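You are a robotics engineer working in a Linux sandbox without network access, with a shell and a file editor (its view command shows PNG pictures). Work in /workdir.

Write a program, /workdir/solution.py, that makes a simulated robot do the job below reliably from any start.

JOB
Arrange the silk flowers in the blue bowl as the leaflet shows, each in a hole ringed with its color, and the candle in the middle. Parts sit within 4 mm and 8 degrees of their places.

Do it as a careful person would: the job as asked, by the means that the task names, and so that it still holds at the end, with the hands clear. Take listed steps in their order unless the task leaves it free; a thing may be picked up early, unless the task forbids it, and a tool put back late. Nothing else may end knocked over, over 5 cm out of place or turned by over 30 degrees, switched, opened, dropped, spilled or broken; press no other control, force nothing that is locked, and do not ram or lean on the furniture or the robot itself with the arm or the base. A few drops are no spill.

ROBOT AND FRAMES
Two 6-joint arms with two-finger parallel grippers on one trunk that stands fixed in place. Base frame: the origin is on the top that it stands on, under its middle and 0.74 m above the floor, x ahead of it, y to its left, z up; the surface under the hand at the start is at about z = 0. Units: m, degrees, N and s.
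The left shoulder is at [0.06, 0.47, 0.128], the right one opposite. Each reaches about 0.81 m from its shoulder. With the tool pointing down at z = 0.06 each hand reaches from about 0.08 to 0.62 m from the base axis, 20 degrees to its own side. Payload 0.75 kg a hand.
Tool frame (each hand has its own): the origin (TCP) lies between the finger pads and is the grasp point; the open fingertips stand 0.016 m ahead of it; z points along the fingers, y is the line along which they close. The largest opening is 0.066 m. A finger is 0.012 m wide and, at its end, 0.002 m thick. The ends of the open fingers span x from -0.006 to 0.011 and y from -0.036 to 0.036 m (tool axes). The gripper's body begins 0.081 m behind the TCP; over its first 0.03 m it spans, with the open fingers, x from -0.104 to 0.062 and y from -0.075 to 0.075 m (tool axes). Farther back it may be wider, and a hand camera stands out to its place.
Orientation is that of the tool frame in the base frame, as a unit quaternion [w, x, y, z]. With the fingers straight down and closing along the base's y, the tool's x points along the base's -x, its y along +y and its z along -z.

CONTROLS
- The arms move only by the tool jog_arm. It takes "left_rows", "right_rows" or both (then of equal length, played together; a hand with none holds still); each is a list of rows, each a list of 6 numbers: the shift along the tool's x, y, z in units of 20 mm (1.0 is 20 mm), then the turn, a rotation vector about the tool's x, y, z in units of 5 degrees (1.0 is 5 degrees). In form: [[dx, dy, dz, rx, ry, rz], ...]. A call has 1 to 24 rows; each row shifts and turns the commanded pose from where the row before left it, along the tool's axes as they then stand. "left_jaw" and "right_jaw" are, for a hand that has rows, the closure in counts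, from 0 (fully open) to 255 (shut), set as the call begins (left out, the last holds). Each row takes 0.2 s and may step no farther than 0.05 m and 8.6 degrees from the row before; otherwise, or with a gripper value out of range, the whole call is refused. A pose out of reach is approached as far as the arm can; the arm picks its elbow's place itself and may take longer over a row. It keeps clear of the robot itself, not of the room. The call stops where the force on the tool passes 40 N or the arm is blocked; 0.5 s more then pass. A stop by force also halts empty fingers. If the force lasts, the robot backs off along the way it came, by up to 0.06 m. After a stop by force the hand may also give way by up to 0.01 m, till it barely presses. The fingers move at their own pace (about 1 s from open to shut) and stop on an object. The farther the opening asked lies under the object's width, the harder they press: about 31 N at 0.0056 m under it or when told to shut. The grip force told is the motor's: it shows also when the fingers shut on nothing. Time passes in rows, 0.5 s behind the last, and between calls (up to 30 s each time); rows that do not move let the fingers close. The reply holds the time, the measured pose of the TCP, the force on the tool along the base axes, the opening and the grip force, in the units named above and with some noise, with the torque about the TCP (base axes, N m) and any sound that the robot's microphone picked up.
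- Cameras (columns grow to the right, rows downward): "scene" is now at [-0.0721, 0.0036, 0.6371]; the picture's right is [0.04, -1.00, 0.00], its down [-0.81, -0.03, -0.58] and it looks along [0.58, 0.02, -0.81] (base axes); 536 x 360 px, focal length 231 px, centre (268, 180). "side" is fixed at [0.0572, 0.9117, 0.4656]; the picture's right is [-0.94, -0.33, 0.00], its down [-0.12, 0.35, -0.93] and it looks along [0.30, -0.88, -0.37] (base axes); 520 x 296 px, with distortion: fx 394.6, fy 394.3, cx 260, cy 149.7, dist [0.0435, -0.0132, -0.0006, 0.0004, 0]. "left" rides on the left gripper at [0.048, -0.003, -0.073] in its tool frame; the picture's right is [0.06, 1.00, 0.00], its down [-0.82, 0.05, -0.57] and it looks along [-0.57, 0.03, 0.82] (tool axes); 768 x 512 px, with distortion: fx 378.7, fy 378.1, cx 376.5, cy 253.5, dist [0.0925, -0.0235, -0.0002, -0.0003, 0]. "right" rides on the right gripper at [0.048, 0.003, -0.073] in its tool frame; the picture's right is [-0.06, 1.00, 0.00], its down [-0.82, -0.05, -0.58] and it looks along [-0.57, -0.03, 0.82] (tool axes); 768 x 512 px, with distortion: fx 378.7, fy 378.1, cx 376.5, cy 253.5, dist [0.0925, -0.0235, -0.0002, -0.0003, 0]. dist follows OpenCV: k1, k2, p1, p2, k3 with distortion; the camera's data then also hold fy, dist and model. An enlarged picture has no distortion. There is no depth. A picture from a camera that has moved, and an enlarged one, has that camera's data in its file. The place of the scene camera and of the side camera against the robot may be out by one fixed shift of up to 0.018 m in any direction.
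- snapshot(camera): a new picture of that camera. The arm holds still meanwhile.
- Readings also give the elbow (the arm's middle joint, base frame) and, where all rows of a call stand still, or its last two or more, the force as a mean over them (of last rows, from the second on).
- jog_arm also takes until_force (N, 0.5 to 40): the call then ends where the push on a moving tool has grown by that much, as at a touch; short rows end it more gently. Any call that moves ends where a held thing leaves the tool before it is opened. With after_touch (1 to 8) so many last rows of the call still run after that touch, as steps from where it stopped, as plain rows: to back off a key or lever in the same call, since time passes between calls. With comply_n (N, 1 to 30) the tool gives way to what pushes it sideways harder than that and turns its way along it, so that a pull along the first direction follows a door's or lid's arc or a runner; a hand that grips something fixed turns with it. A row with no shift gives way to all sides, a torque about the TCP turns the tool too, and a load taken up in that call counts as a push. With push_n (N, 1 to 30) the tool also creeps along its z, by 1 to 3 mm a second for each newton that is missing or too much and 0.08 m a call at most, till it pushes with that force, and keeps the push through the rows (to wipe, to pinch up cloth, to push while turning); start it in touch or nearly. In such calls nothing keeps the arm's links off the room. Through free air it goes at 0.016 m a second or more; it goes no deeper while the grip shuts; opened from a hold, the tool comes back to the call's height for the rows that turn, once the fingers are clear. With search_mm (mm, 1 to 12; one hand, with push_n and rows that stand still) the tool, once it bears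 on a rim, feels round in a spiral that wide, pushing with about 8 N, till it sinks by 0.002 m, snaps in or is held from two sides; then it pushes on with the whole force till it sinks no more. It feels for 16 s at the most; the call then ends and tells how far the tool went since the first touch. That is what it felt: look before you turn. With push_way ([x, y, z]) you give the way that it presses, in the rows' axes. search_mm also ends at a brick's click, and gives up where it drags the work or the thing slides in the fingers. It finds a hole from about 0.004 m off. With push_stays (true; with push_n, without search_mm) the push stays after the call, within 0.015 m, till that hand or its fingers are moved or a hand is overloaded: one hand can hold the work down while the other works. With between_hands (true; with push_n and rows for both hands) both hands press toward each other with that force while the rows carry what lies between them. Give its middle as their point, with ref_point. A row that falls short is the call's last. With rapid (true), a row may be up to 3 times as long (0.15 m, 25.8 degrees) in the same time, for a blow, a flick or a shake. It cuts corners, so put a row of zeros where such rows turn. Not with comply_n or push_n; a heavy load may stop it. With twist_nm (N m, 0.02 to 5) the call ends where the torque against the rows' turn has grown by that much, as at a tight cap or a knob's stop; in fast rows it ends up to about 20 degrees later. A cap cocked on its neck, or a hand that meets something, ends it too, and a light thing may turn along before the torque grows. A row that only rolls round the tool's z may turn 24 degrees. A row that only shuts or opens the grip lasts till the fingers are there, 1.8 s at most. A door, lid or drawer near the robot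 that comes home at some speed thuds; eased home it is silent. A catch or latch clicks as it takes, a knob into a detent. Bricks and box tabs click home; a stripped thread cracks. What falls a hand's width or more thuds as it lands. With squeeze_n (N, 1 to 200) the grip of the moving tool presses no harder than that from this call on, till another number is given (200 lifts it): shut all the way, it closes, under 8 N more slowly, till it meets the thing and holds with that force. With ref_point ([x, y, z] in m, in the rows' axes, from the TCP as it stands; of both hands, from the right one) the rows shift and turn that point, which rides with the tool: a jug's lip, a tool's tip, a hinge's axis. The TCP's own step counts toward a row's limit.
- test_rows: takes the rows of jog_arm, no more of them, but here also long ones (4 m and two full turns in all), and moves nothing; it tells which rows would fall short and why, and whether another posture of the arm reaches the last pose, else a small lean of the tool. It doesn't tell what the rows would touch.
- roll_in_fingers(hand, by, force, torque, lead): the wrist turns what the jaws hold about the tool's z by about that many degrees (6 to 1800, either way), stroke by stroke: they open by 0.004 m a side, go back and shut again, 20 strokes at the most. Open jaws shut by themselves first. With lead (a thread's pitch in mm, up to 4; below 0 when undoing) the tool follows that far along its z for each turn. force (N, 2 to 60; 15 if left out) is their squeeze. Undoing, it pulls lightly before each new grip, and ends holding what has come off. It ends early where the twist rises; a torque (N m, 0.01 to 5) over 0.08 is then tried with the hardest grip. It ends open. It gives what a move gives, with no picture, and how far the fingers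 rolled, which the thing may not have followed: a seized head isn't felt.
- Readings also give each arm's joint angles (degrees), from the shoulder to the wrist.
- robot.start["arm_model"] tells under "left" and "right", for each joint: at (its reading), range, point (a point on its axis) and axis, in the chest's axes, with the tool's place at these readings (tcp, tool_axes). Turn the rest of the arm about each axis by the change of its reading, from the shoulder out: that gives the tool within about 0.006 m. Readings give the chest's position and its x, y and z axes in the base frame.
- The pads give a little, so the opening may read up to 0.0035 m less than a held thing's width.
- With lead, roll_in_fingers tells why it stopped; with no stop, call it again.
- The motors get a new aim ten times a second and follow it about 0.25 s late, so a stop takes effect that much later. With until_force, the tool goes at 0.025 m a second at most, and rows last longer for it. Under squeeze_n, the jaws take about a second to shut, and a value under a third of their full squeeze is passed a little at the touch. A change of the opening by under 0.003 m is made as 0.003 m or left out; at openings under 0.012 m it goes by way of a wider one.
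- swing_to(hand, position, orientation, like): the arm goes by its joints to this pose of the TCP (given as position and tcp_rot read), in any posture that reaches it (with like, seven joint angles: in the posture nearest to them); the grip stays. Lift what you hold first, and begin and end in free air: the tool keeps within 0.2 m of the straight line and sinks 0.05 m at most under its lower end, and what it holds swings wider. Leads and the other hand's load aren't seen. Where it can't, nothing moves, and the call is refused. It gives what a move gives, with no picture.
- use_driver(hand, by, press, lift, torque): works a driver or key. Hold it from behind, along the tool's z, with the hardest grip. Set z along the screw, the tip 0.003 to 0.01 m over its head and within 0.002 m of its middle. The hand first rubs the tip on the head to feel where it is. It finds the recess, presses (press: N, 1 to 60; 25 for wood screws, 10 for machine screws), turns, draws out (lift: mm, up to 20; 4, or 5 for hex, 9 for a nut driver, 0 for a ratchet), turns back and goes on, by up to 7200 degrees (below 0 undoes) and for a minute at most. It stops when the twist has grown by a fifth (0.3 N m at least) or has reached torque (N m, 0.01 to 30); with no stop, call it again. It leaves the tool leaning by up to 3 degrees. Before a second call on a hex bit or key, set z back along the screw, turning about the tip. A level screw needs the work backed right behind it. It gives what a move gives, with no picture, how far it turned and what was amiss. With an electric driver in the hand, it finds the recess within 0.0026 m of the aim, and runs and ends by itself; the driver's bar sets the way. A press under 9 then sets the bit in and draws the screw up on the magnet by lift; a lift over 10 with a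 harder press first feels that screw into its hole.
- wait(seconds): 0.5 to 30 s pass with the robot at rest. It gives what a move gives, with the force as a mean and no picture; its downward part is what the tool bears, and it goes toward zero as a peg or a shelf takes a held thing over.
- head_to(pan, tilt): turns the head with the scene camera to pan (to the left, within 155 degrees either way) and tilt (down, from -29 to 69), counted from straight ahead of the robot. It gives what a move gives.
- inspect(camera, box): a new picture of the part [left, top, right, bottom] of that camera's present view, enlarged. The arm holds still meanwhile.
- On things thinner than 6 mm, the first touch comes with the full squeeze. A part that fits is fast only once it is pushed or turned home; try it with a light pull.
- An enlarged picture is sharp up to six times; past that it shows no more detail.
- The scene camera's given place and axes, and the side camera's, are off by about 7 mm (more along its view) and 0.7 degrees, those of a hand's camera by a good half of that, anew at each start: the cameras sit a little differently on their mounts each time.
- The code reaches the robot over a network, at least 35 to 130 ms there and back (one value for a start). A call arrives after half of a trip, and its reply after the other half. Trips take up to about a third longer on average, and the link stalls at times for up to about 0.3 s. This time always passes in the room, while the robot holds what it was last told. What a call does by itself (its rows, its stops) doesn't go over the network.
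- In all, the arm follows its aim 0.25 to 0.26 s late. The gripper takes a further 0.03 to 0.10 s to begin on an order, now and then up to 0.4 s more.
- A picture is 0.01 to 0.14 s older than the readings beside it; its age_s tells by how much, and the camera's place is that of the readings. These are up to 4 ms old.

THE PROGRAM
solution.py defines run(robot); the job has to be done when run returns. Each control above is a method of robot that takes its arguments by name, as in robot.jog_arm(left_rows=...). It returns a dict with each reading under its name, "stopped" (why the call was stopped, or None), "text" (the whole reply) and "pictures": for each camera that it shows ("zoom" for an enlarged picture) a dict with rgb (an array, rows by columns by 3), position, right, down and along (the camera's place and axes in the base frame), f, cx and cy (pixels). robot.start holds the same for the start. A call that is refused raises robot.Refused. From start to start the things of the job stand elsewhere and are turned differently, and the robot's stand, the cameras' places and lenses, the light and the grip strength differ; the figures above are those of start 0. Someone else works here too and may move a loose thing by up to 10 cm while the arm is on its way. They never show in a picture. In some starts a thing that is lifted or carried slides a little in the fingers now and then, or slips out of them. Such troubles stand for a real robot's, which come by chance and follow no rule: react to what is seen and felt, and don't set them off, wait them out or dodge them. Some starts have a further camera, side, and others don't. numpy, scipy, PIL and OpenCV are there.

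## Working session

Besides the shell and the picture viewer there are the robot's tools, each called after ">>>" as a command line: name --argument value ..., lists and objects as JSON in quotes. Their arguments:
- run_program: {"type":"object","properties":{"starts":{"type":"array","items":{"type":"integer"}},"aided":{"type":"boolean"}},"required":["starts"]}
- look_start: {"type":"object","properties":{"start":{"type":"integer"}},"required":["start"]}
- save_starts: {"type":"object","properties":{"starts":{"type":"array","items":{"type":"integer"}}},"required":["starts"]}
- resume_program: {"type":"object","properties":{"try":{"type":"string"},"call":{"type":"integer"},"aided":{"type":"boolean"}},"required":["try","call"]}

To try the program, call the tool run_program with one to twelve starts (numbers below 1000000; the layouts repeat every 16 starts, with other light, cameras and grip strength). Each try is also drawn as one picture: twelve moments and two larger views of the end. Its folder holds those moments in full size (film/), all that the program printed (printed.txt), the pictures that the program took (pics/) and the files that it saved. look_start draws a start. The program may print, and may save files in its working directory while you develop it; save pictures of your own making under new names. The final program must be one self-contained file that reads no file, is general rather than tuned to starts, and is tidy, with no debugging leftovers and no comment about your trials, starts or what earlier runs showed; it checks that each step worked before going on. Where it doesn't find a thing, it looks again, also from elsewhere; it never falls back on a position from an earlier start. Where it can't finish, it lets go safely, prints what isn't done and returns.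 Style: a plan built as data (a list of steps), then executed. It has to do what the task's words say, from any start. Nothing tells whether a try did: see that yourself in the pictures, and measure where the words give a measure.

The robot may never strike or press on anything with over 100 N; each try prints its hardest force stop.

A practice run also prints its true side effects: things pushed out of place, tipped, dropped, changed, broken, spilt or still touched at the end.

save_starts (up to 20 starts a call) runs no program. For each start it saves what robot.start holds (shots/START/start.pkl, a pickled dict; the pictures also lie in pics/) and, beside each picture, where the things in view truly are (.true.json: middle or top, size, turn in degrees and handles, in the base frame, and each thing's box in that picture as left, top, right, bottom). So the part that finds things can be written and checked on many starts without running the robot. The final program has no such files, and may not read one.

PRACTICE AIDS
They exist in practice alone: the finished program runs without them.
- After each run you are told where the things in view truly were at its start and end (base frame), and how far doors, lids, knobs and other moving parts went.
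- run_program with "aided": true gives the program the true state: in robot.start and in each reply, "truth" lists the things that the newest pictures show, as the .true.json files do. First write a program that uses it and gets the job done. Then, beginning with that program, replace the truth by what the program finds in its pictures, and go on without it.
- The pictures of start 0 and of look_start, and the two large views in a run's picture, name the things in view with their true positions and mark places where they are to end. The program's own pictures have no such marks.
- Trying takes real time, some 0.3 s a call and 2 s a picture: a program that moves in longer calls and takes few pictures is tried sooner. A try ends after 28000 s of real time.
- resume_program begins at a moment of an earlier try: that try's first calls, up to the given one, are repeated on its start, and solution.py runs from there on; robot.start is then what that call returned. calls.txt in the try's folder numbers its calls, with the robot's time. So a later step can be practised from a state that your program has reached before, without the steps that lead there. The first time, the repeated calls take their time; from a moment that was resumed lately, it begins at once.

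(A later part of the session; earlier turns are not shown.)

```bash
cd /workdir/dev; cat s3_find.py
```

```text
# ---------------------------------------------------------------- finding things in the pictures

def contrast(view, colour, inside, outside, either=False):
    """Evidence for edges of a coloured thing, and the most that it could be in this view.

    Each edge has some points that should show the colour and some that should not (or either of which should not).
    """
    values, seen = view.colour(colour, np.stack(np.broadcast_arrays(*inside, *outside)))
    clear = 1 - (np.min if either else np.max)(values[len(inside):], 0)
    return np.sum(seen.all(0) * (values[:len(inside)].mean(0) - 0.35) * clear, -1), 0.65 * seen.all(0).sum(-1)


def climb(score, spread, rounds=12, count=140):
    """The small change, of about that spread, with the best score (cross-entropy search)."""
    best, scatter = np.zeros(len(spread)), np.diag(spread)
    for _ in range(rounds):
        trials = best + RNG.normal(size=(count, len(spread))) @ scatter.T
        trials[0] = best
        elite = trials[np.argsort(score(trials))[-count // 8:]]
        scatter = np.linalg.cholesky(0.7 * (elite - best).T @ (elite - best) / len(elite) + 0.2 * scatter @ scatter.T)
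        best = elite.mean(0)
    return best


@dataclass
class Outline:
    """Edge of a thing that stands on the table: points on it, and the ways out of the thing from there."""
    colour: str
    edge: np.ndarray
    outward: np.ndarray
    solid_below: bool = True

    def evidence(self, views, frames, margin):
        inside, outside = (apply(frames, self.edge + self.outward * m) for m in (-margin, margin))
        outside = [outside, outside * (1, 1, 0)] if self.solid_below else [outside]
        return np.sum([contrast(view, self.colour, [inside], outside, either=True) for view in views], 0)

    def refine(self, views, frame):
        """The frame that fits best near the given one, and how well it fits (0 to 1)."""
        def frames(x):
            return frame @ pose(rot_z(x[..., 2]), x * (1, 1, 0))

        def score(x):
            return sum(self.evidence(views, frames(x), m)[0] for m in (0.003, 0.007)) - 0.1 * norm(x / spread) ** 2

        spread = np.array([0.006, 0.006, 0.05])
        frame = frames(climb(score, spread, 8))
        found, most = self.evidence(views, frame, 0.007)
        return frame, found / max(most, 0.4 * len(self.edge))

    def search(self, view, turns, taken=()):
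        """The best fit on the whole table, away from the solids that are taken."""
        x, y = grid(*[np.arange(low, high, 0.008) for low, high in zip(TABLE_LOW, TABLE_HIGH)])
        places = np.stack([x, y, 0 * x], -1)
        middles = places + UP * self.edge[:, 2].min()
        places = places[(view.colour(self.colour, middles + 0.005 * UP)[0] > 0.3) & (gaps(middles, taken) > 0.025)]
        if not len(places):
            return pose(), 0.0
        frames = pose(rot_z(np.radians(turns))[:, None], places).reshape(-1, 4, 4)
        scores = np.concatenate([self.evidence([view], part, 0.011)[0] for part in np.array_split(frames, len(turns))])
        return self.refine([view], frames[scores.argmax()])


def round_outline(colour, radius, height, solid_below):
    outward = direction(np.arange(24) * np.pi / 12)
    return Outline(colour, outward * radius + UP * height, outward, solid_below)


def holder_outline(length):
    sides = [((x * length, y * HOLDER_WIDTH / 2), (0, y)) for x in np.linspace(-0.45, 0.45, round(length / 0.02)) for y in (-1, 1)]
    ends = [((x * length / 2, y), (x, 0)) for y in np.linspace(-0.018, 0.018, 5) for x in (-1, 1)]
    return Outline("pine", *[np.c_[part, np.full(len(part), z)] for part, z in zip(zip(*sides + ends), (HOLDER_HEIGHT, 0))])


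def leaflet_outline():
    lower = [((0, y * LEAFLET_WIDTH, 0), (0, 0, -1)) for y in np.linspace(-0.47, 0.47, 20)]
    sides = [((0, y * LEAFLET_WIDTH / 2, z), (0, y, 0)) for z in np.linspace(0.01, 0.08, 5) for y in (-1, 1)]
    return Outline("white", *[np.array(part) @ rot_y(LEAFLET_LEAN).T for part in zip(*lower + sides)], False)


BOWL_OUTLINE = round_outline("blue", 0.063, BOWL_HEIGHT, False)
COLLAR_OUTLINE = round_outline("green", 0.078, BOWL_HEIGHT, False)
FROG_OUTLINE = round_outline("green", FROG_RADIUS, FROG_HEIGHT, True)
HOLDER_OUTLINES = {length: holder_outline(length) for length in HOLDER_LENGTHS}
LEAFLET_OUTLINE = leaflet_outline()
RECESS_RADIUS = 0.0563    # where the dark wall of the bowl's recess meets its light chamfer


def light_steps(views, light, dark):
    """Evidence that the first points are lighter than the second, summed over the views."""
    total = 0
    for view in views:
        values, seen = view.colour("light", np.stack([light, dark]))
        total = total + seen.all(0) * np.clip((values[0] - values[1]) / 0.3, -0.5, 1)
    return total


def holder_holes(holder):
    """Where the holes are, in the holder's frame."""
    xs = np.arange(HOLDER_PITCH / 2 - holder.half[0], holder.half[0], HOLDER_PITCH)
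    return np.outer(xs, (1, 0, 0)) + UP * HOLDER_HEIGHT / 2


def refine_holder(views, holder):
    """The holder as its light top and the dark holes in it fit the views best."""
    outline, holes = HOLDER_OUTLINES[2 * holder.half[0]], holder_holes(holder)
    inward = np.tile(-circle(0, 1), (len(holes), 1))
    edge = np.vstack([outline.edge - UP * HOLDER_HEIGHT / 2, np.repeat(holes, 8, 0) - 0.004 * inward])
    outward, spread = np.vstack([outline.outward, inward]), np.array([0.005, 0.005, 0.002, 0.03])

    def frames(x):
        return levelled(holder.frame, HOLDER_HEIGHT / 2) @ pose(rot_z(x[..., 3]), x[..., :3])

    def score(x):
        steps = [light_steps(views, *[apply(frames(x), edge + outward * m) for m in (-margin, margin)]) for margin in (0.0015, 0.004)]
        return np.sum(steps, (0, -1)) - 0.5 * norm(x / spread) ** 2

    rough = np.stack(grid(*[np.linspace(-0.012, 0.012, 9)] * 2, [0], np.linspace(-0.06, 0.06, 5)), -1)
    best = rough[score(rough).argmax()]
    return Box(frames(best + climb(lambda x: score(best + x), spread / 2, 8)), 2 * holder.half)


def find_holders(view, taken, known):
    """The holders that show clearly, and those of the known ones that still show in part."""
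    holders = []
    while True:
        fits = [(*outline.search(view, np.arange(0, 180, 7.5), taken + holders), length) for length, outline in HOLDER_OUTLINES.items()]
        frame, fit, length = max(fits, key=lambda f: f[1] * f[2] ** 0.3)
        if fit < 0.65:
            break
        holders.append(Box(frame @ shift(z=HOLDER_HEIGHT / 2), (length, HOLDER_WIDTH, HOLDER_HEIGHT)))
    return holders + [old for old in known if gaps(old.middle, holders) > 0.02
                      and HOLDER_OUTLINES[2 * old.half[0]].refine([view], levelled(old.frame, 0))[1] > 0.3]


def fit_recess(views, bowl):
    """Middle of the edge of the bowl's recess, and how clearly the edge shows (0 to 1)."""
    outward, middle = direction(np.arange(60) * np.pi / 30), np.r_[bowl, BOWL_HEIGHT]

    def score(x, margin):
        points = (middle + x)[..., None, None, :] + outward[:, None] * (RECESS_RADIUS + np.array([[-margin], [margin]]))
        lights = np.array([view.sample(view.tones[2], points)[0] for view in views])
        return np.clip((lights[..., 1] - lights[..., 0]) / 0.3, -0.5, 1).mean((0, -1))

    rough = np.stack(grid(*[np.arange(-0.014, 0.015, 0.002)] * 2, (-0.006, -0.003, 0, 0.003, 0.006)), -1)
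    middle = middle + rough[score(rough, 0.0017).argmax()]
    middle = middle + climb(lambda x: score(x, 0.0007) + score(x, 0.0014), (0.001, 0.001, 0.002))
    return middle, score(np.zeros(3), 0.0014)


def stick_evidence(views, kind, tips, axes):
    """Evidence for parts of that kind at those places: [stem, lower end, head] by [found, most]."""
    stations = np.linspace(0.005, kind.bare, 20)[:, None]
    radius = np.interp(stations, (0, kind.length), (kind.stem_radius, min(kind.stem_radius, kind.head_radius)))
    margin = np.tile([[0.0014], [0.003]], (10, 1))
    ring_x, ring_y = direction(np.arange(16) * np.pi / 8).T[:2, :, None]
    tips, axes, total = tips[..., None, :], axes[..., None, :], 0
    for view in views:
        sight = unit(tips + axes * kind.head / 2 - view.eye)
        across = unit(np.cross(axes, sight))
        along = np.cross(sight, across)
        sine = np.sum(axes * along, -1, keepdims=True)
        cosine = np.sqrt(np.maximum(1 - sine ** 2, 0))
        stem = [[tips + axes * stations + across * side * (radius + m) for side in (-1, 1)] for m in (-margin, margin)]
        end = tips + across * np.linspace(-0.4, 0.4, 6)[:, None] * kind.stem_radius - along * 0.8 * kind.stem_radius * cosine
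        if kind is CANDLE:
            head = [[tips + axes * (kind.length + m) + across * ring_x[:6] * 0.001] for m in (-0.008, 0.004)]
        else:
            rim = across * ring_x * kind.head_radius + along * ring_y * np.hypot(kind.head_half * sine, kind.head_radius * cosine)
            head = [[tips + axes * kind.head + rim * scale] for scale in (0.7, 1.3)]
        total = total + np.array([contrast(view, kind.stem_colour, *stem),
                                  contrast(view, kind.stem_colour, [end + along * margin[:6]], [end - along * margin[:6]]),
                                  contrast(view, kind.head_colour, *head)])
    return total


def resting_score(kind, tips, axes):
    """Favours a part that lies on the table over one that is propped up, and bars one that goes through it."""
    low_end, high_end = tips[..., 2] - kind.stem_radius, tips[..., 2] + axes[..., 2] * kind.head - kind.head_radius
    sunk = np.maximum(-0.006 - np.minimum(low_end, high_end), 0)
    return sum(2.5 / (1 + (end / 0.006) ** 2) for end in (low_end, high_end)) - 2000 * sunk


def grounded(stick):
    """The part with the ends that seem to hover just over the table brought most of the way down."""
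    kind, ends = stick.kind, np.array([stick.tip, stick.head])
    over = ends[:, 2] - kind.stem_radius - (0, kind.head * np.sin(np.radians(kind.lying_slope)) - 0.001)
    if over[1] > 0.013:
        return stick
    ends[:, 2] -= 0.75 * over * (over > 0) * (over < 0.013)
    axis = unit(ends[1] - ends[0])
    return replace(stick, tip=ends[1] - axis * kind.head, axis=axis)


def refine_stick(views, stick, prior=resting_score, spread=0.004):
    """The part as it fits the views best, near where it is thought to be."""
    kind, frame = stick.kind, stick.frame()

    def place(x):
        tips = stick.tip + x[..., :3] @ frame[:3, :3].T
        return tips, unit(stick.head + x[..., [3, 4, 2]] @ frame[:3, :3].T - tips)

    def score(x):
        return stick_evidence(views, kind, *place(x))[:, 0].sum(0) + prior(kind, *place(x))

    best = climb(score, np.full(5, spread))
    found, most = stick_evidence(views, kind, *place(best)).T
    return Stick(kind, *place(best), score(best), found / np.maximum(most, (8, 2, 4)))


def fit_held(views, held, at, pad):
    """The part that was gripped at that length by the pad. It may since have swung and slid in the fingers."""
    def in_fingers(_, tips, axes):
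        offset = tips + axes * at - pad
        slide = np.sum(offset * axes, -1)
        return -norm((offset - axes * slide[..., None]) / (0.006, 0.0015, 0.006)) ** 2 - np.log1p((slide / 0.005) ** 2)

    def likeliest(tips, axes):
        best = np.argmax(stick_evidence(views, held.kind, tips, axes)[:, 0].sum(0) + in_fingers(None, tips, axes))
        return Stick(held.kind, tips[best], axes[best])

    swing, tilt, x, z = grid(np.radians(np.arange(-60, 61, 1.5)), np.radians(np.arange(-9, 10, 1.5)), *[(-0.005, 0, 0.005)] * 2)
    axes = unit((rot_y(swing) @ (held.axis + np.outer(tilt, (0, 1, 0)))[..., None])[..., 0])
    swung = likeliest(pad + np.stack([x, 0 * x, z], -1) - axes * at, axes)
    tips = swung.at(np.arange(-0.03, 0.03, 0.001))
    return refine_stick(views, likeliest(tips, swung.axis + 0 * tips), in_fingers, 0.003)


def head_shows(view, stick):
    """Whether the part's head shows where it should; None if this view can't tell."""
    kind = stick.kind
    points = stick.at(np.linspace(0.07, 0.17, 8)) if kind is CANDLE else corners(stick.head, 0.35 * kind.head_radius)
    values, seen = view.colour(kind.head_colour, points + unit(view.eye - points) * 0.032)
    log('    shows', view.camera.name, kind.name, values.mean().round(2), seen.mean(), angle_between(view.eye - stick.head, stick.axis).round())  #DEV
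    if seen.mean() < 0.7:
        return None
    if values[seen].mean() > (0.4 if kind is CANDLE else 0.3):
        return True
    into_dark_cup = kind is TULIP and angle_between(view.eye - stick.head, stick.axis) < 40
    return None if into_dark_cup else False


def views_of(views, points, share=0.3):
    return [view for view in views if view.colour("green", np.asarray(points))[1].mean() >= share]


def head_spots(views, kind, solids, low, high):
    """Points at which the views agree on a spot of the head's colour, the clearest first."""
    levels = np.r_[kind.head_radius, np.arange(0.034, 0.06 if kind is CANDLE else 0.17, 0.012)]
    points = np.stack(np.meshgrid(*[np.arange(a, b, 0.007) for a, b in zip(low, high)], levels, indexing="ij"), -1)
    votes = 0.1 * (levels == levels[0]) - 2 * points[..., 2]
    for view in views:
        values, seen = view.colour(kind.head_colour, points, 0.4 * kind.head_radius)
        votes += seen * (values - 0.15)
    peaks = (votes == maximum_filter(votes, 5)) & (votes > 0.2)
    spots = points[peaks][np.argsort(-votes[peaks])]
    return spots[gaps(spots, solids) > 0.003]


def sticks_through(views, kind, spot):
    """The likeliest one or two places of a part whose head (of the candle: any piece) is at the spot."""
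    bearing, rise, at = grid(np.radians(np.arange(0, 360, 4)), np.radians(np.r_[kind.lying_slope, np.arange(-86, 91, 8)]),
                             np.linspace(0.01, 0.18, 12) if kind is CANDLE else [kind.head])
    axes = direction(bearing, rise)
    tips = spot - axes * at[:, None]
    keep = (tips[:, 2] > -0.008) & (tips[:, 2] + axes[:, 2] * kind.head > -0.004)
    tips, axes = tips[keep], axes[keep]
    points = tips[:, None] + axes[:, None] * np.linspace(0.004, kind.length if kind is CANDLE else kind.head - 0.03, 10)[:, None]
    scores = 0.3 * resting_score(kind, tips, axes).clip(0)
    for view in views:
        values, seen = view.colour(kind.stem_colour, points, 0.003)
        scores += np.sum(seen * (np.minimum(values, 0.4) - 0.12), -1)
    first = scores.argmax()
    second = np.where(angle_between(axes, axes[first]) > 25, scores, -np.inf).argmax()
    return [Stick(kind, tips[n], axes[n]) for n in (first, second) if n == first or scores[n] > 0.6 * scores[first]]


def standing_guess(views, kind, holders):
    """The likeliest place of a part that stands in one of the holders."""
    tips = np.vstack([apply(h.frame, np.stack(grid(np.arange(-h.half[0], h.half[0], 0.003), (-0.006, 0, 0.006), (0,)), -1))
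                      for h in holders]) * (1, 1, 0) + 0.007 * UP
    return Stick(kind, tips[stick_evidence(views, kind, tips, UP + 0 * tips)[:, 0].sum(0).argmax()], UP)


def standing_score(kind, tips, axes):
    """Favours a part that stands upright in a holder."""
    return 5 - 0.05 * angle_between(axes, UP) ** 2 - ((tips[..., 2] - 0.007) / 0.003) ** 2


def supported(stick, solids):
    """Whether the part touches something, and has something not far under its heavy end."""
    balls = stick.balls()
    free = np.minimum(balls[:, 2], gaps(balls[:, :3], solids)) - balls[:, 3]
    return free.min() < 0.012 and free[-5:].min() < 0.025


def convincing(stick, standing):
    """Whether the part fits the pictures well enough. A head that shows clearly makes up for a hidden stem."""
    stem, _, head = stick.fit
    if stick.kind is CANDLE:
        return head > 0.2 and stem > (0.2 if standing else 0.6)
    if standing:
        return head > 0.85 and stick.score > 12
    return (head > 0.2 and stem > 0.28 and stick.score > 22) or (head > 0.8 and stick.score > 30)


def distinct(sticks):
    """The parts, the surest first, without those that only repeat a surer one."""
    kept = []
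    for stick in sorted(sticks, key=lambda s: -s.score):
        if all(norm(stick.head - other.head) > 0.025 and norm(stick.tip - other.tip) > 0.008 for other in kept):
            kept.append(stick)
    return kept


def find_sticks(views, kind, table, count, hints, low=TABLE_LOW, high=TABLE_HIGH):
    """Up to so many loose parts of that kind between the corners low and high, the surest first."""
    solids, found = table.built_solids() + ROBOT_SOLIDS, []

    def consider(guess, standing=False):
        near = views_of(views, guess.at(np.linspace(0, kind.length, 10)), 0.1)
        if not near:
            return
        stick = refine_stick(near, guess, standing_score if standing else resting_score)
        if (convincing(stick, standing) and (standing or supported(stick, solids))
                and all(norm(stick.head - other.head) > 0.028 for other in table.placed())):
            found.append(stick)

    if not count:
        return []
    if table.holders:
        consider(standing_guess(views, kind, table.holders), standing=True)
    for hint in hints:
        if hint.kind is kind:
            consider(hint, standing=angle_between(hint.axis, UP) < 15)
    if not (found and kind is CANDLE):
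        guessed = len(found)
        for rank, spot in enumerate(head_spots(views, kind, solids, low, high)[:20]):
            if rank >= count + 5 and len(distinct(found)) >= count:
                break
            if all(norm(spot - other.head) > 0.02 for other in found[guessed:]):
                for guess in sticks_through(views, kind, spot):
                    consider(guess)
    return distinct(found)[:count]
```

```bash
cd /workdir/dev; cat s4_cell.py
```

```text
# ---------------------------------------------------------------- moving about and looking

HEAD_AIMS = ((0, 58), (14, 54), (-14, 54))    # pan and tilt: the usual aim of the head, then two others
ABOVE_FINGERS = np.radians(17)                # a hand camera looks at things this far above its picture's middle
LOOSE_SPREAD = np.array([0.02, 0.02, 0.02, 0.2, 0.2, 0.5])    # how well a frog is known that may be tilted
TILTS = [np.eye(3)] + [rot_z(turn) @ rot_y(tilt) @ rot_z(-turn) for tilt, turn in zip(*grid((0.17, 0.35), np.arange(8) * np.pi / 4))]


class Cell:
    """The robot at its table. One arm works at a time while the other is parked."""

    def __init__(self, robot):
        self.robot, self.table = robot, Table()
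        self.arms = [Arm(robot, "left"), Arm(robot, "right")]
        self.cameras = {arm: Camera(robot, arm.name, arm) for arm in self.arms}
        self.head = Camera(robot, "scene")
        self.overview = None
        self.stands = []

    def other(self, arm):
        return self.arms[arm is self.arms[0]]

    def nearest_arm(self):
        return min(self.arms, key=lambda arm: norm(arm.shoulder - self.table.frog[:3, 3]))

    def surroundings(self, arm):
        return ROBOT_SOLIDS + KEEP_OUT + self.other(arm).solids(PARKED, FULL_OPENING)

    def obstacles(self, arm):
        return self.table.solids() + self.surroundings(arm)

    def robot_blockers(self, camera):
        return ROBOT_SOLIDS + [solid for arm in self.arms for solid in (
            finger_solids(arm.tool, arm.opening) if arm is camera.arm else arm.solids(arm.q, arm.opening))]

    def follow_path(self, arm, goal):
        if arm.astray:
            arm.take_bearings()
        for margin in (0.035, 0.02, 0.01):
            path = find_path(arm, arm.q, goal, arm.hand(), self.obstacles(arm), margin)
            if path:
                log('   path', arm.name, margin, len(path))  #DEV
                return arm.move(path, FAST if margin > 0.03 else BRISK, rests=1)
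        raise Setback(f"the {arm.name} arm has no free way")

    def park(self, *arms):
        for arm in arms:
            if effort(arm.q, PARKED) > 0.15:
                self.follow_path(arm, PARKED)
                arm.lag = np.zeros(6)

    def travel(self, arm, goal):
        self.park(self.other(arm))
        self.follow_path(arm, goal)

    def viewpoints(self, arm, aims, points, distances, rises, count=4000):
        """Postures in which the arm's camera faces one of the aims; the camera's places; which points it sees."""
        camera = self.cameras[arm]
        back = direction(RNG.uniform(0, 2 * np.pi, count), np.radians(RNG.uniform(*rises, count)))
        eyes = RNG.choice(aims, count) + back * RNG.uniform(*distances, (count, 1))
        frames = frame_along(eyes, -back, (1, 0, 0)) @ pose(rot_z(RNG.uniform(0, 2 * np.pi, count)) @ rot_x(-ABOVE_FINGERS))
        q = arm.backward(frames @ inverse(camera.mount))
        keep = np.flatnonzero(joint_room(q) > 4)[:300]
        keep = keep[arm.clearance(q[keep], arm.hand(), self.obstacles(arm)) > 0.045]
        q, eyes, local = q[keep], eyes[keep, None], apply(inverse(frames[keep]), points)
        seen = np.all(np.abs(local[..., :2]) < local[..., 2:] * camera.half_field, -1)
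        seen &= ranges(np.zeros(3), unit(local), finger_solids(inverse(camera.mount), arm.opening)) == FAR
        seen &= ranges(eyes, unit(points - eyes), self.table.built_solids() + ROBOT_SOLIDS) > norm(local) - 0.012
        return q, eyes, seen

    def hand_view(self, arm, q=None):
        if q is not None:
            self.travel(arm, q)
        camera = self.cameras[arm]
        return camera.snapshot(self.robot_blockers(camera) + self.table.built_solids())

    def head_view(self, points, blockers=None):
        self.overview.frame = self.head.locate(self.overview.given)
        blockers = self.table.built_solids() if blockers is None else blockers
        return self.head.enlarge(self.overview, np.asarray(points), self.robot_blockers(self.head) + blockers)

    def two_views(self, arm, points, distances, rises):
        """Two views of the points from well apart, by the arm's camera."""
        middle = np.mean(points, 0)
        for further in (0.0, 0.1, 0.2):
            q, eyes, seen = self.viewpoints(arm, [middle], points, np.add(distances, (0, further)), rises)
            if len(q) > 15:
                break
        if len(q) < 2:
            raise Setback(f"the {arm.name} arm has no place to look from")
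        apart = angle_between(eyes - middle, eyes[:, 0] - middle)
        worth = 4 * seen.mean(-1) - 4 * norm(eyes[:, 0] - middle)
        worth = worth[:, None] + worth + 2 * ramp(apart, 0, 45) - 0.3 * (effort(q, arm.q)[:, None] + effort(q[:, None], q))
        return [self.hand_view(arm, q[n]) for n in np.unravel_index(worth.argmax(), worth.shape)]

    # ------------------------------------------------------------ the bowl, the leaflet, the holders and the frog

    def look_over(self):
        """Finds the bowl and the frog, then the leaflet and the holders."""
        self.park(*self.arms)
        table = self.table
        for pan, tilt in HEAD_AIMS:
            self.robot.head_to(pan=pan, tilt=tilt)
            self.overview = self.head.snapshot(self.robot_blockers(self.head))
            if self.find_bowl_and_frog():
                break
        else:
            raise Setback("the bowl and the frog are not both to be seen")
        taken = ROBOT_SOLIDS + table.bowl_solids() + frog_solids(table.frog)
        leaflet, fit = LEAFLET_OUTLINE.search(self.overview, np.arange(-40, 41, 4), taken)
        table.leaflet = leaflet if fit > 0.5 else table.leaflet
        table.holders = find_holders(self.overview, taken + table.leaflet_solids(), table.holders)
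        log('  leaflet', leaflet[:2, 3], fit, 'holders', [h.middle[:2] for h in table.holders])  #DEV

    def find_empty_bowl(self):
        bowl, fit = BOWL_OUTLINE.search(self.overview, [0], ROBOT_SOLIDS)
        log('  bowl', bowl[:2, 3], fit)  #DEV
        if fit > 0.5:
            self.table.bowl = bowl[:2, 3]
        return fit > 0.5

    def find_bowl_and_frog(self):
        table = self.table
        empty = not table.filled and self.find_empty_bowl()
        if self.stands and table.frog is not None and self.track_frog():
            return True
        frog = self.find_frog(FROG_OUTLINE, FROG_HEIGHT, [upright(table.bowl, 0, 0.1, 0.05)]) if empty else None
        if frog is None and self.stands:
            frog = self.find_frog(COLLAR_OUTLINE, SEATED_HEIGHT, [])
            if frog is not None and replace(table, frog=frog, bowl=frog[:2, 3]).frog_seated:
                table.bowl = frog[:2, 3]
        if frog is not None:
            table.frog = frog
        return frog is not None

    def frog_view(self, guess, reach):
        return self.head_view(corners(guess[:3, 3], (0.05 + reach, 0.05 + reach, 0.01)))

    def find_frog(self, outline, height, taken):
        """The frog's frame, if its rings show near that height over one of the places where the outline fits best."""
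        table = self.table
        turned = np.eye(3) if table.frog is None else levelled(table.frog, 0)[:3, :3]
        may_be_tilted = self.stands and not table.filled
        tilts, spread = (TILTS, LOOSE_SPREAD) if may_be_tilted else (TILTS[:1], FLAT_SPREAD)
        for _ in range(3):
            place = outline.search(self.overview, [0], ROBOT_SOLIDS + taken)[0][:3, 3] + UP * height
            view = self.frog_view(pose(position=place), 0.03)
            for tilt in tilts:
                frog = pose(tilt @ turned, place)
                for reach, turn in ((0.03, 60), (0.004, 4)):
                    frog, agreeing = fit_frog([sight_rings(view, frog, reach, turn)], frog, spread)
                log('  frog', place, frog[:3, 3], frog[:3, 2], agreeing)  #DEV
                if agreeing >= max(3, 7 - len(table.filled)):
                    return frog
            taken = taken + [upright(place, 0, 0.1, 0.01)]
        return None

    def track_frog(self):
        """Follows a small shift of the frog, and of the bowl if it sits in it. Tells whether it is still about there."""
        table = self.table
        view = self.frog_view(table.frog, 0.03)
        frog, agreeing = fit_frog([sight_rings(view, table.frog, 0.01, 6)], table.frog)
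        log('  track', agreeing, (frog - table.frog)[:3, 3] * 1000, (frog - table.frog)[1, 0].round(3))  #DEV
        if agreeing < (3 if table.filled else 5):
            shown = [head_shows(view, stick) for stick in table.placed()]
            return shown.count(True) >= max(3, 3 * shown.count(False))
        if norm(apply(frog, RING_PLACES) - apply(table.frog, RING_PLACES)).max() > 0.0008:
            table.bowl = frog[:2, 3] if table.frog_seated else table.bowl
            table.frog = frog
        return True

    def calibrate_on_frog(self, looks):
        """Looks at the frog from postures that differ much, and calibrates arms and cameras on all such looks."""
        self.park(*self.arms)
        table = self.table
        stand = Stand(SEATED_HEIGHT if table.frog_seated else FROG_HEIGHT, table.frog, [])

        def add(sighting):
            if len(sighting.rings) >= 4:
                stand.sightings.append(sighting)
                calibrate([*self.cameras.values(), self.head], self.stands + [stand])
                table.frog = stand.frog
                table.bowl = stand.frog[:2, 3] if stand.height == SEATED_HEIGHT else table.bowl

        add(sight_rings(self.frog_view(table.frog, 0.02), table.frog, 0.02, 10))
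        for arm in self.arms:
            q, eyes, seen = self.viewpoints(arm, [table.frog[:3, 3]], apply(table.frog, RING_PLACES * 1.2), (0.17, 0.42), (40, 88), 8000)
            q, chosen = q[seen.mean(-1) >= 0.85 * seen.mean(-1).max(initial=0.5)], [arm.q]
            while len(chosen) <= min(looks, len(q)):
                chosen.append(q[np.min([norm(q - c) for c in chosen[1:]] or [-effort(q, arm.q)], 0).argmax()])
            chosen = chosen[1:]
            while chosen:
                nearest = chosen.pop(int(np.argmin(effort(np.array(chosen), arm.q))))
                add(sight_rings(self.hand_view(arm, nearest), table.frog, 0.04, 10))
        self.park(*self.arms)
        log('  calibrated', [(s.view.camera.name[0], len(s.rings), round(s.miss(stand.frog) * 1000, 2)) for s in stand.sightings], table.frog[:3, 3], np.degrees([a.offset for a in self.arms]).round(1).tolist())  #DEV
        if len(stand.sightings) <= looks or not self.track_frog() or norm((table.frog - stand.frog)[:3, 3]) > 0.002:
            raise Setback("the frog did not stay in sight at one place")
        self.stands.append(stand)

    # ------------------------------------------------------------ the flowers and the candle

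    def survey(self, looks, rises=(60, 90)):
        """Finds all loose parts anew, with the head's camera and so many looks of each hand."""
        self.park(*self.arms)
        table = self.table
        xs, ys = (np.linspace(low, high, count) for low, high, count in zip(TABLE_LOW, TABLE_HIGH, (3, 4)))
        views = [self.head_view(np.stack(grid(xs[i:i + 2], ys[j:j + 2], (0, 0.06)), -1)) for i in range(2) for j in range(3)]
        points = np.stack(grid(np.arange(0.05, 0.72, 0.045), np.arange(-0.6, 0.64, 0.045), [0.02]), -1)
        points = points[gaps(points, table.fixed_solids() + ROBOT_SOLIDS) > 0.01]
        times = np.zeros(len(points))
        for arm in self.arms:
            own = (points[:, 1] - 0.02) * arm.sign < 0
            for _ in range(looks):
                q, eyes, seen = self.viewpoints(arm, points[own], points, (0.32, 0.45), rises)
                worth = np.sum(seen * 0.25 ** times * (0.3 + own) * np.minimum(0.42 / norm(points - eyes), 1) ** 3, -1)
                best = np.argmax(worth / (1 + 0.1 * effort(q, arm.q)))
                views.append(self.hand_view(arm, q[best]))
                times += seen[best] * (norm(points - eyes[best]) < 0.6)
        dump(self, 'survey', views)  #DEV
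        table.holders = [refine_holder(views, holder) for holder in table.holders]
        table.loose = [stick for kind in KINDS for stick in find_sticks(views, kind, table, len(table.empty(kind)), table.loose)]
        log_sticks(self, 'survey', table.loose)  #DEV

    def review_holes(self):
        """Brings the list of filled holes up to date."""
        table = self.table
        heads = np.array([seated(hole, table.frog).head for hole in HOLES])
        views = [self.head_view(corners(heads.mean(0), 0.09))] + self.two_views(self.nearest_arm(), heads, (0.26, 0.36), (25, 55))
        dump(self, 'review', views)  #DEV
        for hole in table.tried:
            verdicts = [head_shows(view, seated(hole, table.frog)) for view in views]
            log('  review', hole.kind.name, hole.bearing, verdicts, hole in table.filled)  #DEV
            if hole not in table.filled and verdicts.count(True) >= 2 and False not in verdicts:
                table.filled.append(hole)
            elif hole in table.filled and verdicts.count(False) >= 2:
                table.filled.remove(hole)

    def look_closely(self, arm, stick):
        """The part as the arm's camera finds it from near by, where it was last seen or beside that."""
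        kind, table = stick.kind, self.table
        views = self.two_views(arm, stick.at(np.linspace(0, kind.length, 8)) + 0.012 * UP, (0.18, 0.26), (40, 90))
        dump(self, 'close', views, stick)  #DEV
        before = table.holders  #DEV
        table.holders = [refine_holder(views, h) if gaps(stick.head, [h]) < 0.06 else h for h in table.holders]
        log_holders(before, table.holders)  #DEV
        found = find_sticks(views, kind, table, 3, [stick], stick.head[:2] - 0.13, stick.head[:2] + 0.13)
        log_sticks(self, 'close', found)  #DEV
        table.loose.remove(stick)
        if not found:
            raise Setback(f"the {kind.name} is not where it was seen")
        stick = grounded(min(found, key=lambda s: norm(s.head - stick.head)))
        table.loose = [s for s in table.loose if s.kind is not kind or norm(s.head - stick.head) > 0.025] + [stick]
        return stick

    def missing(self, stick, *looks):
        """Whether some of these looks show that the part is not at its place, and none that it is."""
        verdicts = []
        for look in looks:
            verdicts += [head_shows(view, stick) for view in look()]
            if any(verdicts):
                return False
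        return False in verdicts

    def quick_looks(self, arm, stick):
        """Looks at the part for which nothing has to move."""
        return lambda: [self.hand_view(arm)], lambda: [self.head_view(corners(stick.head, 0.05))]

    def showing_postures(self, arm, held, then):
        """Two postures in which the head's camera sees the held part's stem against the bare table, from two sides."""
        count, eye, frog = 6000, self.overview.eye, self.table.frog[:3, 3]
        tips = frog + direction(RNG.uniform(0, 2 * np.pi, count)) * RNG.uniform(0.06, 0.26, (count, 1))
        tips[:, 2] = RNG.uniform(0.09, 0.2, count)
        axes = direction(RNG.uniform(0, 2 * np.pi, count), np.radians(RNG.uniform(40, 90, count)))
        tools = frame_along(tips, axes, (1, 0, 0)) @ pose(rot_z(RNG.uniform(0, 2 * np.pi, count))) @ inverse(held.frame())
        stems = apply(tools, held.at(np.linspace(-0.005, held.kind.bare, 5)))
        behind = eye + (stems - eye) * (eye[2] - np.array([0.01, 0.04, 0.07]))[:, None, None, None] / (eye - stems)[..., 2:]
        clutter = np.mean(gaps(behind, self.table.solids()).min(0) < 0.02, -1) + np.any(behind[0, ..., :2] > TABLE_HIGH, (1, 2))
        q = arm.backward(tools)
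        keep = np.flatnonzero(joint_room(q) > 4)
        keep = keep[np.argsort(clutter[keep])[:400]]
        middles, radii = arm.balls(q[keep], hand_balls(arm.opening))
        in_the_way = (segment_distance(middles[:, None], eye, stems[keep][:, :4, None]) < radii + 0.008).any((1, 2))
        clutter[keep] += 0.5 * (segment_distance(middles, eye, frog) < radii + 0.03).any(-1)
        keep = keep[~in_the_way & (arm.clearance(q[keep], arm.hand(), self.obstacles(arm)) > 0.04)]
        if len(keep) < 2:
            raise Setback(f"the {held.kind.name} can't be shown to the camera")
        q, sight = q[keep], unit(tips[keep] - eye)
        across = (np.cross(axes[keep], sight)[:, None] @ tools[keep, :3, :3])[:, 0]
        worth = -4 * clutter[keep] - 3 * norm(tips[keep] - frog)
        worth = (worth[:, None] + worth + 4 * norm(np.cross(across[:, None], across))
                 - 0.3 * (effort(q, arm.q)[:, None] + effort(q[:, None], q) + 2 * effort(q, then)))
        return [q[n] for n in np.unravel_index(worth.argmax(), worth.shape)]

    def measure_held(self, arm, hold, held, then):
        """The held part in the tool's frame, as the head's camera finds it."""
        kind = held.kind
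        for _ in range(3):
            views = []
            for q in self.showing_postures(arm, held, then):
                self.travel(arm, q)
                view = self.head_view(corners(apply(arm.tool, [held.at(kind.length / 2)])[0], 0.4 * kind.length))
                views.append(view.seen_from(arm.tool))
            found = fit_held(views, held, hold.at, hold.point)
            dump(self, 'held', views, held)  #DEV
            log('  in hand', 'turned', angle_between(found.axis, held.axis).round(1), 'grip', ((found.at(hold.at) - hold.point) * 1000).round(1), 'fit', found.fit, 'axis', found.axis)  #DEV
            log_sticks(self, 'held', [found.moved(arm.tool)])  #DEV
            if arm.opening < EMPTY:
                break
            if found.fit[1] > 0.2 and all(stick_evidence([view], kind, found.tip, found.axis)[0, 0] > 3 for view in views):
                return found
        raise Setback(f"the {kind.name} is not to be seen in the hand")
```

```bash
cd /workdir/dev; cat s5_plan.py
```

```text
# ---------------------------------------------------------------- choosing how to take and to put a part

ROLLS = pose(rot_z(np.radians(np.arange(0, 360, 10))))
BACK_OFF = np.array([0.0, 0.025, 0.05])    # along the tool, from a part that the open fingers are round
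OVER_MOUTH = 0.035                         # a part starts on its way into a hole this far over it
GOOD_ENOUGH = 5.0                          # least score of a pick and a put together, of 8 at best


@dataclass(frozen=True)
class Hold:
    """A way to hold a part."""
    kind: Kind
    at: float        # where along the part
    lean: float      # angle between the tool and the part's axis; above zero the stem points to the camera's side
    ahead: float     # how much nearer to the fingertips than usual
    radius: float
    width: float     # opening that should be read
    cost: float

    @property
    def point(self):
        return PAD + self.ahead * UP

    def held(self):
        """The part in the tool's frame."""
        axis = rot_y(np.radians(self.lean)) @ -UP
        return Stick(self.kind, self.point - axis * self.at, axis)


def head_holds(kind):
    """Holds with which a part can be put into its hole."""
    return [Hold(kind, kind.head, lean, ahead, kind.head_radius, kind.grip_width,
                 abs(abs(lean) - 45) / 100 + 0.2 * (lean < 0) + 80 * ahead)
            for ahead in (0.0, max(0.005, 0.016 - kind.head_radius)) for lean in (45, 60, 75, 90, 30, 20, -30, -45, -60, -75, -90)]


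def other_holds(kind):
    """Holds that only serve to move a part."""
    by_stem = [Hold(kind, at, lean, 0.007, kind.stem_radius + 0.003, 1.85 * kind.stem_radius,
                    1 + abs(abs(lean) - 90) / 100 + 5 * (kind.bare - at))
               for at in np.arange(kind.bare - 0.012, 0.012, -0.018) for lean in (90, -90, 65, -65, 115, -115)]
    return [Hold(kind, kind.head, -120, 0.002, kind.head_radius, kind.grip_width, 0.7)] + by_stem


def tools_at(frames, held):
    """Tool poses that bring the held part into those frames, with the hand on the side of their x axis."""
    return frames @ inverse(frame_along(held.tip, held.axis, -UP))


def shifted(tools, shifts):
    return pose(position=shifts) @ tools[..., None, :, :]


def backed(tools, distances):
    return tools[..., None, :, :] @ shift(z=-np.asarray(distances))


def rate(arm, strokes, radius, hard, soft=()):
    """How roomy each stroke is for a hand that is just open round that radius. Soft solids may be brushed."""
    q = arm.backward(strokes)
    room, scores = stroke_room(q), np.full(len(q), -np.inf)
    keep = np.flatnonzero((room > 2) & (strokes[:, 0, 2, 2] < 0.1))
    if len(keep):
        hand = hand_balls(2 * radius + 0.003)
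        hard_gap, soft_gap = (arm.clearance(q[keep], hand, solids, 4).min(-1) for solids in (hard, soft))
        score = 1.5 * ramp(hard_gap, 0, 0.015) + 1.5 * ramp(soft_gap, -0.01, 0.012) + ramp(room[keep], 0, 14)
        scores[keep] = np.where((hard_gap > 0.0015) & (soft_gap > -0.008), score, -np.inf)
    return scores


def best_opening(tool, radius, solids):
    """The opening that leaves the fingers as much room inside as outside."""
    def room(opening):
        balls = hand_balls(opening)
        return min(opening / 2 - radius, np.min(gaps(apply(tool, balls[:, :3]), solids) - balls[:, 3]))

    return min(FULL_OPENING, max(2 * radius + np.arange(0.004, 0.021, 0.002), key=room))


def way_out(stick, solids):
    """Shifts that take the part up, after a slide from under whatever is over it."""
    slides = [np.zeros(3)]
    if stick.axis[2] < 0.8:
        slides += [direction(bearing) * far + 0.002 * UP for bearing, far in zip(*grid(np.arange(16) * np.pi / 8, (0.025, 0.05, 0.09)))]
    balls = stick.balls(30) + (0, 0, 0, 0.002)

    def trouble(slide):
        shifts = np.vstack([np.linspace(0, slide, 13)[1:], slide + np.outer(np.arange(1, 17) * 0.004, UP)])
        overlap = np.maximum(balls[:, 3] - gaps(balls[:, :3] + shifts[:, None], solids), 0)
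        return np.sum(overlap.max(-1) * norm(np.diff(shifts, axis=0, prepend=0))) + 0.0015 * norm(slide)

    slide = min(slides, key=trouble)
    return np.array([slide, slide + 0.04 * UP, slide + 0.08 * UP])


@dataclass
class Stroke:
    """The best of several strokes: its score and the tool's pose at the part."""
    score: float
    tool: np.ndarray


def best_stroke(scores, tools):
    return Stroke(scores.max(), tools[scores.argmax()])


@dataclass
class Errand:
    """Which arm takes which part, and how. Without a hole, the part is only moved to where it can be taken better."""
    stick: Stick
    arm: Arm
    hold: Hold
    tool: np.ndarray
    hole: Hole = None


class Planner(Cell):
    def hard_solids(self, arm):
        return self.table.built_solids() + self.surroundings(arm)

    def plan_pick(self, arm, hold, stick, out):
        tools = tools_at(stick.frame() @ ROLLS, hold.held())
        strokes = np.concatenate([backed(tools, BACK_OFF[::-1]), shifted(tools, out)], 1)
        sunk = max(0, stick.kind.head_radius + 0.001 - stick.head[2])    # it can't be: the table is that much lower there
        scores = rate(arm, shift(z=sunk) @ strokes, hold.radius, self.hard_solids(arm), self.table.loose_solids(without=stick))
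        return best_stroke(scores - np.abs(tools[:, 2, 1]), tools)

    def plan_put(self, arm, held, radius, hole, table=None):
        """The tool's pose is the one with the part's lower end at the hole's mouth."""
        table = table or self.table
        mouth = table.frog @ hole.frame()
        tools, axis = tools_at(mouth @ ROLLS, held), mouth[:3, 2]
        going_in = shifted(tools, np.outer([OVER_MOUTH, 0, -hole.depth - 0.003], axis))
        strokes = np.concatenate([going_in, backed(going_in[:, -1], BACK_OFF[1:])], 1)
        return best_stroke(rate(arm, strokes, radius, table.solids() + self.surroundings(arm)), tools)

    def plan_errand(self, sticks, whim, like=None):
        """The best next errand for those parts; they are shared out among the holes so that few need be moved first."""
        kind, table = sticks[0].kind, self.table
        outs = [way_out(stick, table.built_solids() + table.loose_solids(without=stick)) for stick in sticks]

        def plan_picks(holds):
            ways = [(arm, hold) for arm in self.arms for hold in holds]
            picks = [[self.plan_pick(arm, hold, stick, out) for arm, hold in ways] for stick, out in zip(sticks, outs)]
            scores = np.array([[pick.score - 10 * norm(out[0]) for pick in row] for row, out in zip(picks, outs)])
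            scores += [0.5 * (arm is (like and like.arm)) - hold.cost for arm, hold in ways] + RNG.normal(0, whim, scores.shape)
            return ways, picks, scores

        ways, picks, taking = plan_picks(head_holds(kind))
        holes = table.empty(kind)
        putting = np.array([[self.plan_put(arm, hold.held(), hold.radius, hole).score + 0.5 * (hole is (like and like.hole))
                             for arm, hold in ways] for hole in holes])
        both = taking[:, None] + putting
        best = both.max(-1)
        log('  plan', kind.name, 'take', taking.max(-1).round(1), 'put', putting.max(-1).round(1), 'both', best.round(1).tolist())  #DEV
        s, h = max(zip(*linear_sum_assignment(np.maximum(best, 0), maximize=True)), key=lambda pair: best[pair])
        if best[s, h] > GOOD_ENOUGH:
            w = both[s, h].argmax()
            return Errand(sticks[s], *ways[w], picks[s][w].tool, holes[h])
        ways, picks, taking = plan_picks(head_holds(kind) + other_holds(kind))
        s, w = np.unravel_index(taking.argmax(), taking.shape)
        if np.isinf(taking[s, w]):
            raise Setback(f"no hand can get at a {kind.name}")
        return Errand(sticks[s], *ways[w], picks[s][w].tool)

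    def plan_lay_down(self, arm, held, radius):
        """Tool pose that lays the held part on a free place, best on one from which it can go straight into a hole.

        Where the fingers would meet the table first, the part's head is let go from a little higher.
        """
        kind, count = held.kind, 1500
        axes = direction(RNG.uniform(0, 2 * np.pi, count), np.radians(kind.lying_slope))
        tips = RNG.uniform((0.08, -0.42, 0), (0.5, 0.45, 0), (count, 3)) - axes * (1, 1, 0) * kind.head
        tips[:, 2] = kind.stem_radius + 0.002
        points = tips[:, None] + axes[:, None] * np.linspace(0, kind.length, 8)[:, None]
        free = gaps(points, self.obstacles(arm)).min(-1) - kind.head_radius
        on_table = np.all((points[..., :2] > TABLE_LOW + 0.06) & (points[..., :2] < TABLE_HIGH - 0.06), (1, 2))
        keep = np.flatnonzero((free > 0.015) & on_table)[:400]
        frames = frame_along(tips[keep], axes[keep])

        def rate_there(arm, tools, radius):
            strokes = np.concatenate([shifted(tools, [0.08 * UP]), backed(tools, BACK_OFF)], 1)
            return rate(arm, strokes, radius, self.obstacles(arm))

        def put_score(way):
            arm, hold = way
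            return max(self.plan_put(arm, hold.held(), hold.radius, hole).score for hole in self.table.empty(kind)) - hold.cost

        ways = sorted(((put_score(way), *way) for way in product(self.arms, head_holds(kind))), key=lambda way: -way[0])
        onward = np.max([rate_there(a, tools_at(frames, hold.held()), hold.radius) + score for score, a, hold in ways[:24]], 0)
        for raised in np.radians([0, 2, 5, 10, 18, 30]):
            tools = tools_at(frames @ pose(rot_y(raised)), held)
            scores = rate_there(arm, tools, radius) + np.maximum(onward, 0) + ramp(free[keep], 0, 0.05)
            if np.isfinite(scores).sum() > 3:
                return best_stroke(scores, tools).tool
        raise Setback(f"there is no place to lay the {kind.name} down")

    def plan_frog_aside(self, arm, held):
        """Tool pose that stands the held frog on a free place near by."""
        places = RNG.uniform((0.1, -0.4, FROG_HEIGHT), (0.5, 0.45, FROG_HEIGHT), (600, 3))
        free = gaps(places, self.obstacles(arm), 0.2) - FROG_RADIUS
        tools = pose(rot_z(RNG.uniform(0, 2 * np.pi, len(places))), places) @ inverse(held)
        strokes = np.concatenate([shifted(tools, [0.08 * UP]), backed(tools, BACK_OFF)], 1)
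        scores = rate(arm, strokes, CUP_RADIUS, self.obstacles(arm)) + 8 * ramp(free, 0, 0.03) - 4 * norm(places - arm.tool[:3, 3])
        if not np.isfinite(scores).any():
            raise Setback("there is no place to stand the frog on")
        return best_stroke(scores, tools).tool

    def access(self, turn):
        """How well the arms would get at all holes of the frog if it sat in the bowl with that turn."""
        scores = []
        for hole in RINGED_HOLES:
            earlier = [other for other in RINGED_HOLES if KINDS.index(other.kind) < KINDS.index(hole.kind)]
            table = replace(self.table, frog=pose(rot_z(turn), np.r_[self.table.bowl, SEATED_HEIGHT]), loose=[], filled=earlier)
            scores.append([max(0, *(self.plan_put(arm, hold.held(), hold.radius, hole, table).score for hold in head_holds(hole.kind)[:3]))
                           for arm in self.arms])
        return 2 * np.max(scores, 1).min() + np.mean(scores)

    def plan_frog(self):
        """The arm that carries the frog, its tool's pose in the frog's frame and the frog's turn in the bowl."""
        turns = np.radians(np.arange(0, 360, 15))
        access = np.tile([self.access(turn) for turn in turns[:8]], 3)
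        leans = np.radians([0, 15, -15, 30, -30])
        grasps = (shift(z=0.017) @ ROLLS[:, None] @ pose(rot_y(np.pi + leans)) @ pose(position=-PAD)).reshape(-1, 4, 4)
        seats = pose(rot_z(turns), np.r_[self.table.bowl, SEATED_HEIGHT])
        without_frog, options = replace(self.table, frog=None), []
        for arm in self.arms:
            def rate_at(frog):
                strokes = np.concatenate([shifted(frog @ grasps, [0.09 * UP]), backed(frog @ grasps, BACK_OFF)], 1)
                return rate(arm, strokes, CUP_RADIUS + 0.004, without_frog.fixed_solids() + self.surroundings(arm), without_frog.loose_solids())

            scores = rate_at(self.table.frog) + [rate_at(seat) for seat in seats] + access[:, None] - 2 * np.tile(np.abs(leans), len(ROLLS))
            t, g = np.unravel_index(scores.argmax(), scores.shape)
            options.append((scores[t, g], arm, grasps[g], turns[t]))
        score, *choice = max(options, key=lambda option: option[0])
        log('  frog plan', access[:8].round(1), score, choice[0].name, choice[1][:3, 2], np.degrees(choice[2]))  #DEV
        if np.isinf(score):
            raise Setback("no arm can carry the frog to the bowl")
        return choice
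```

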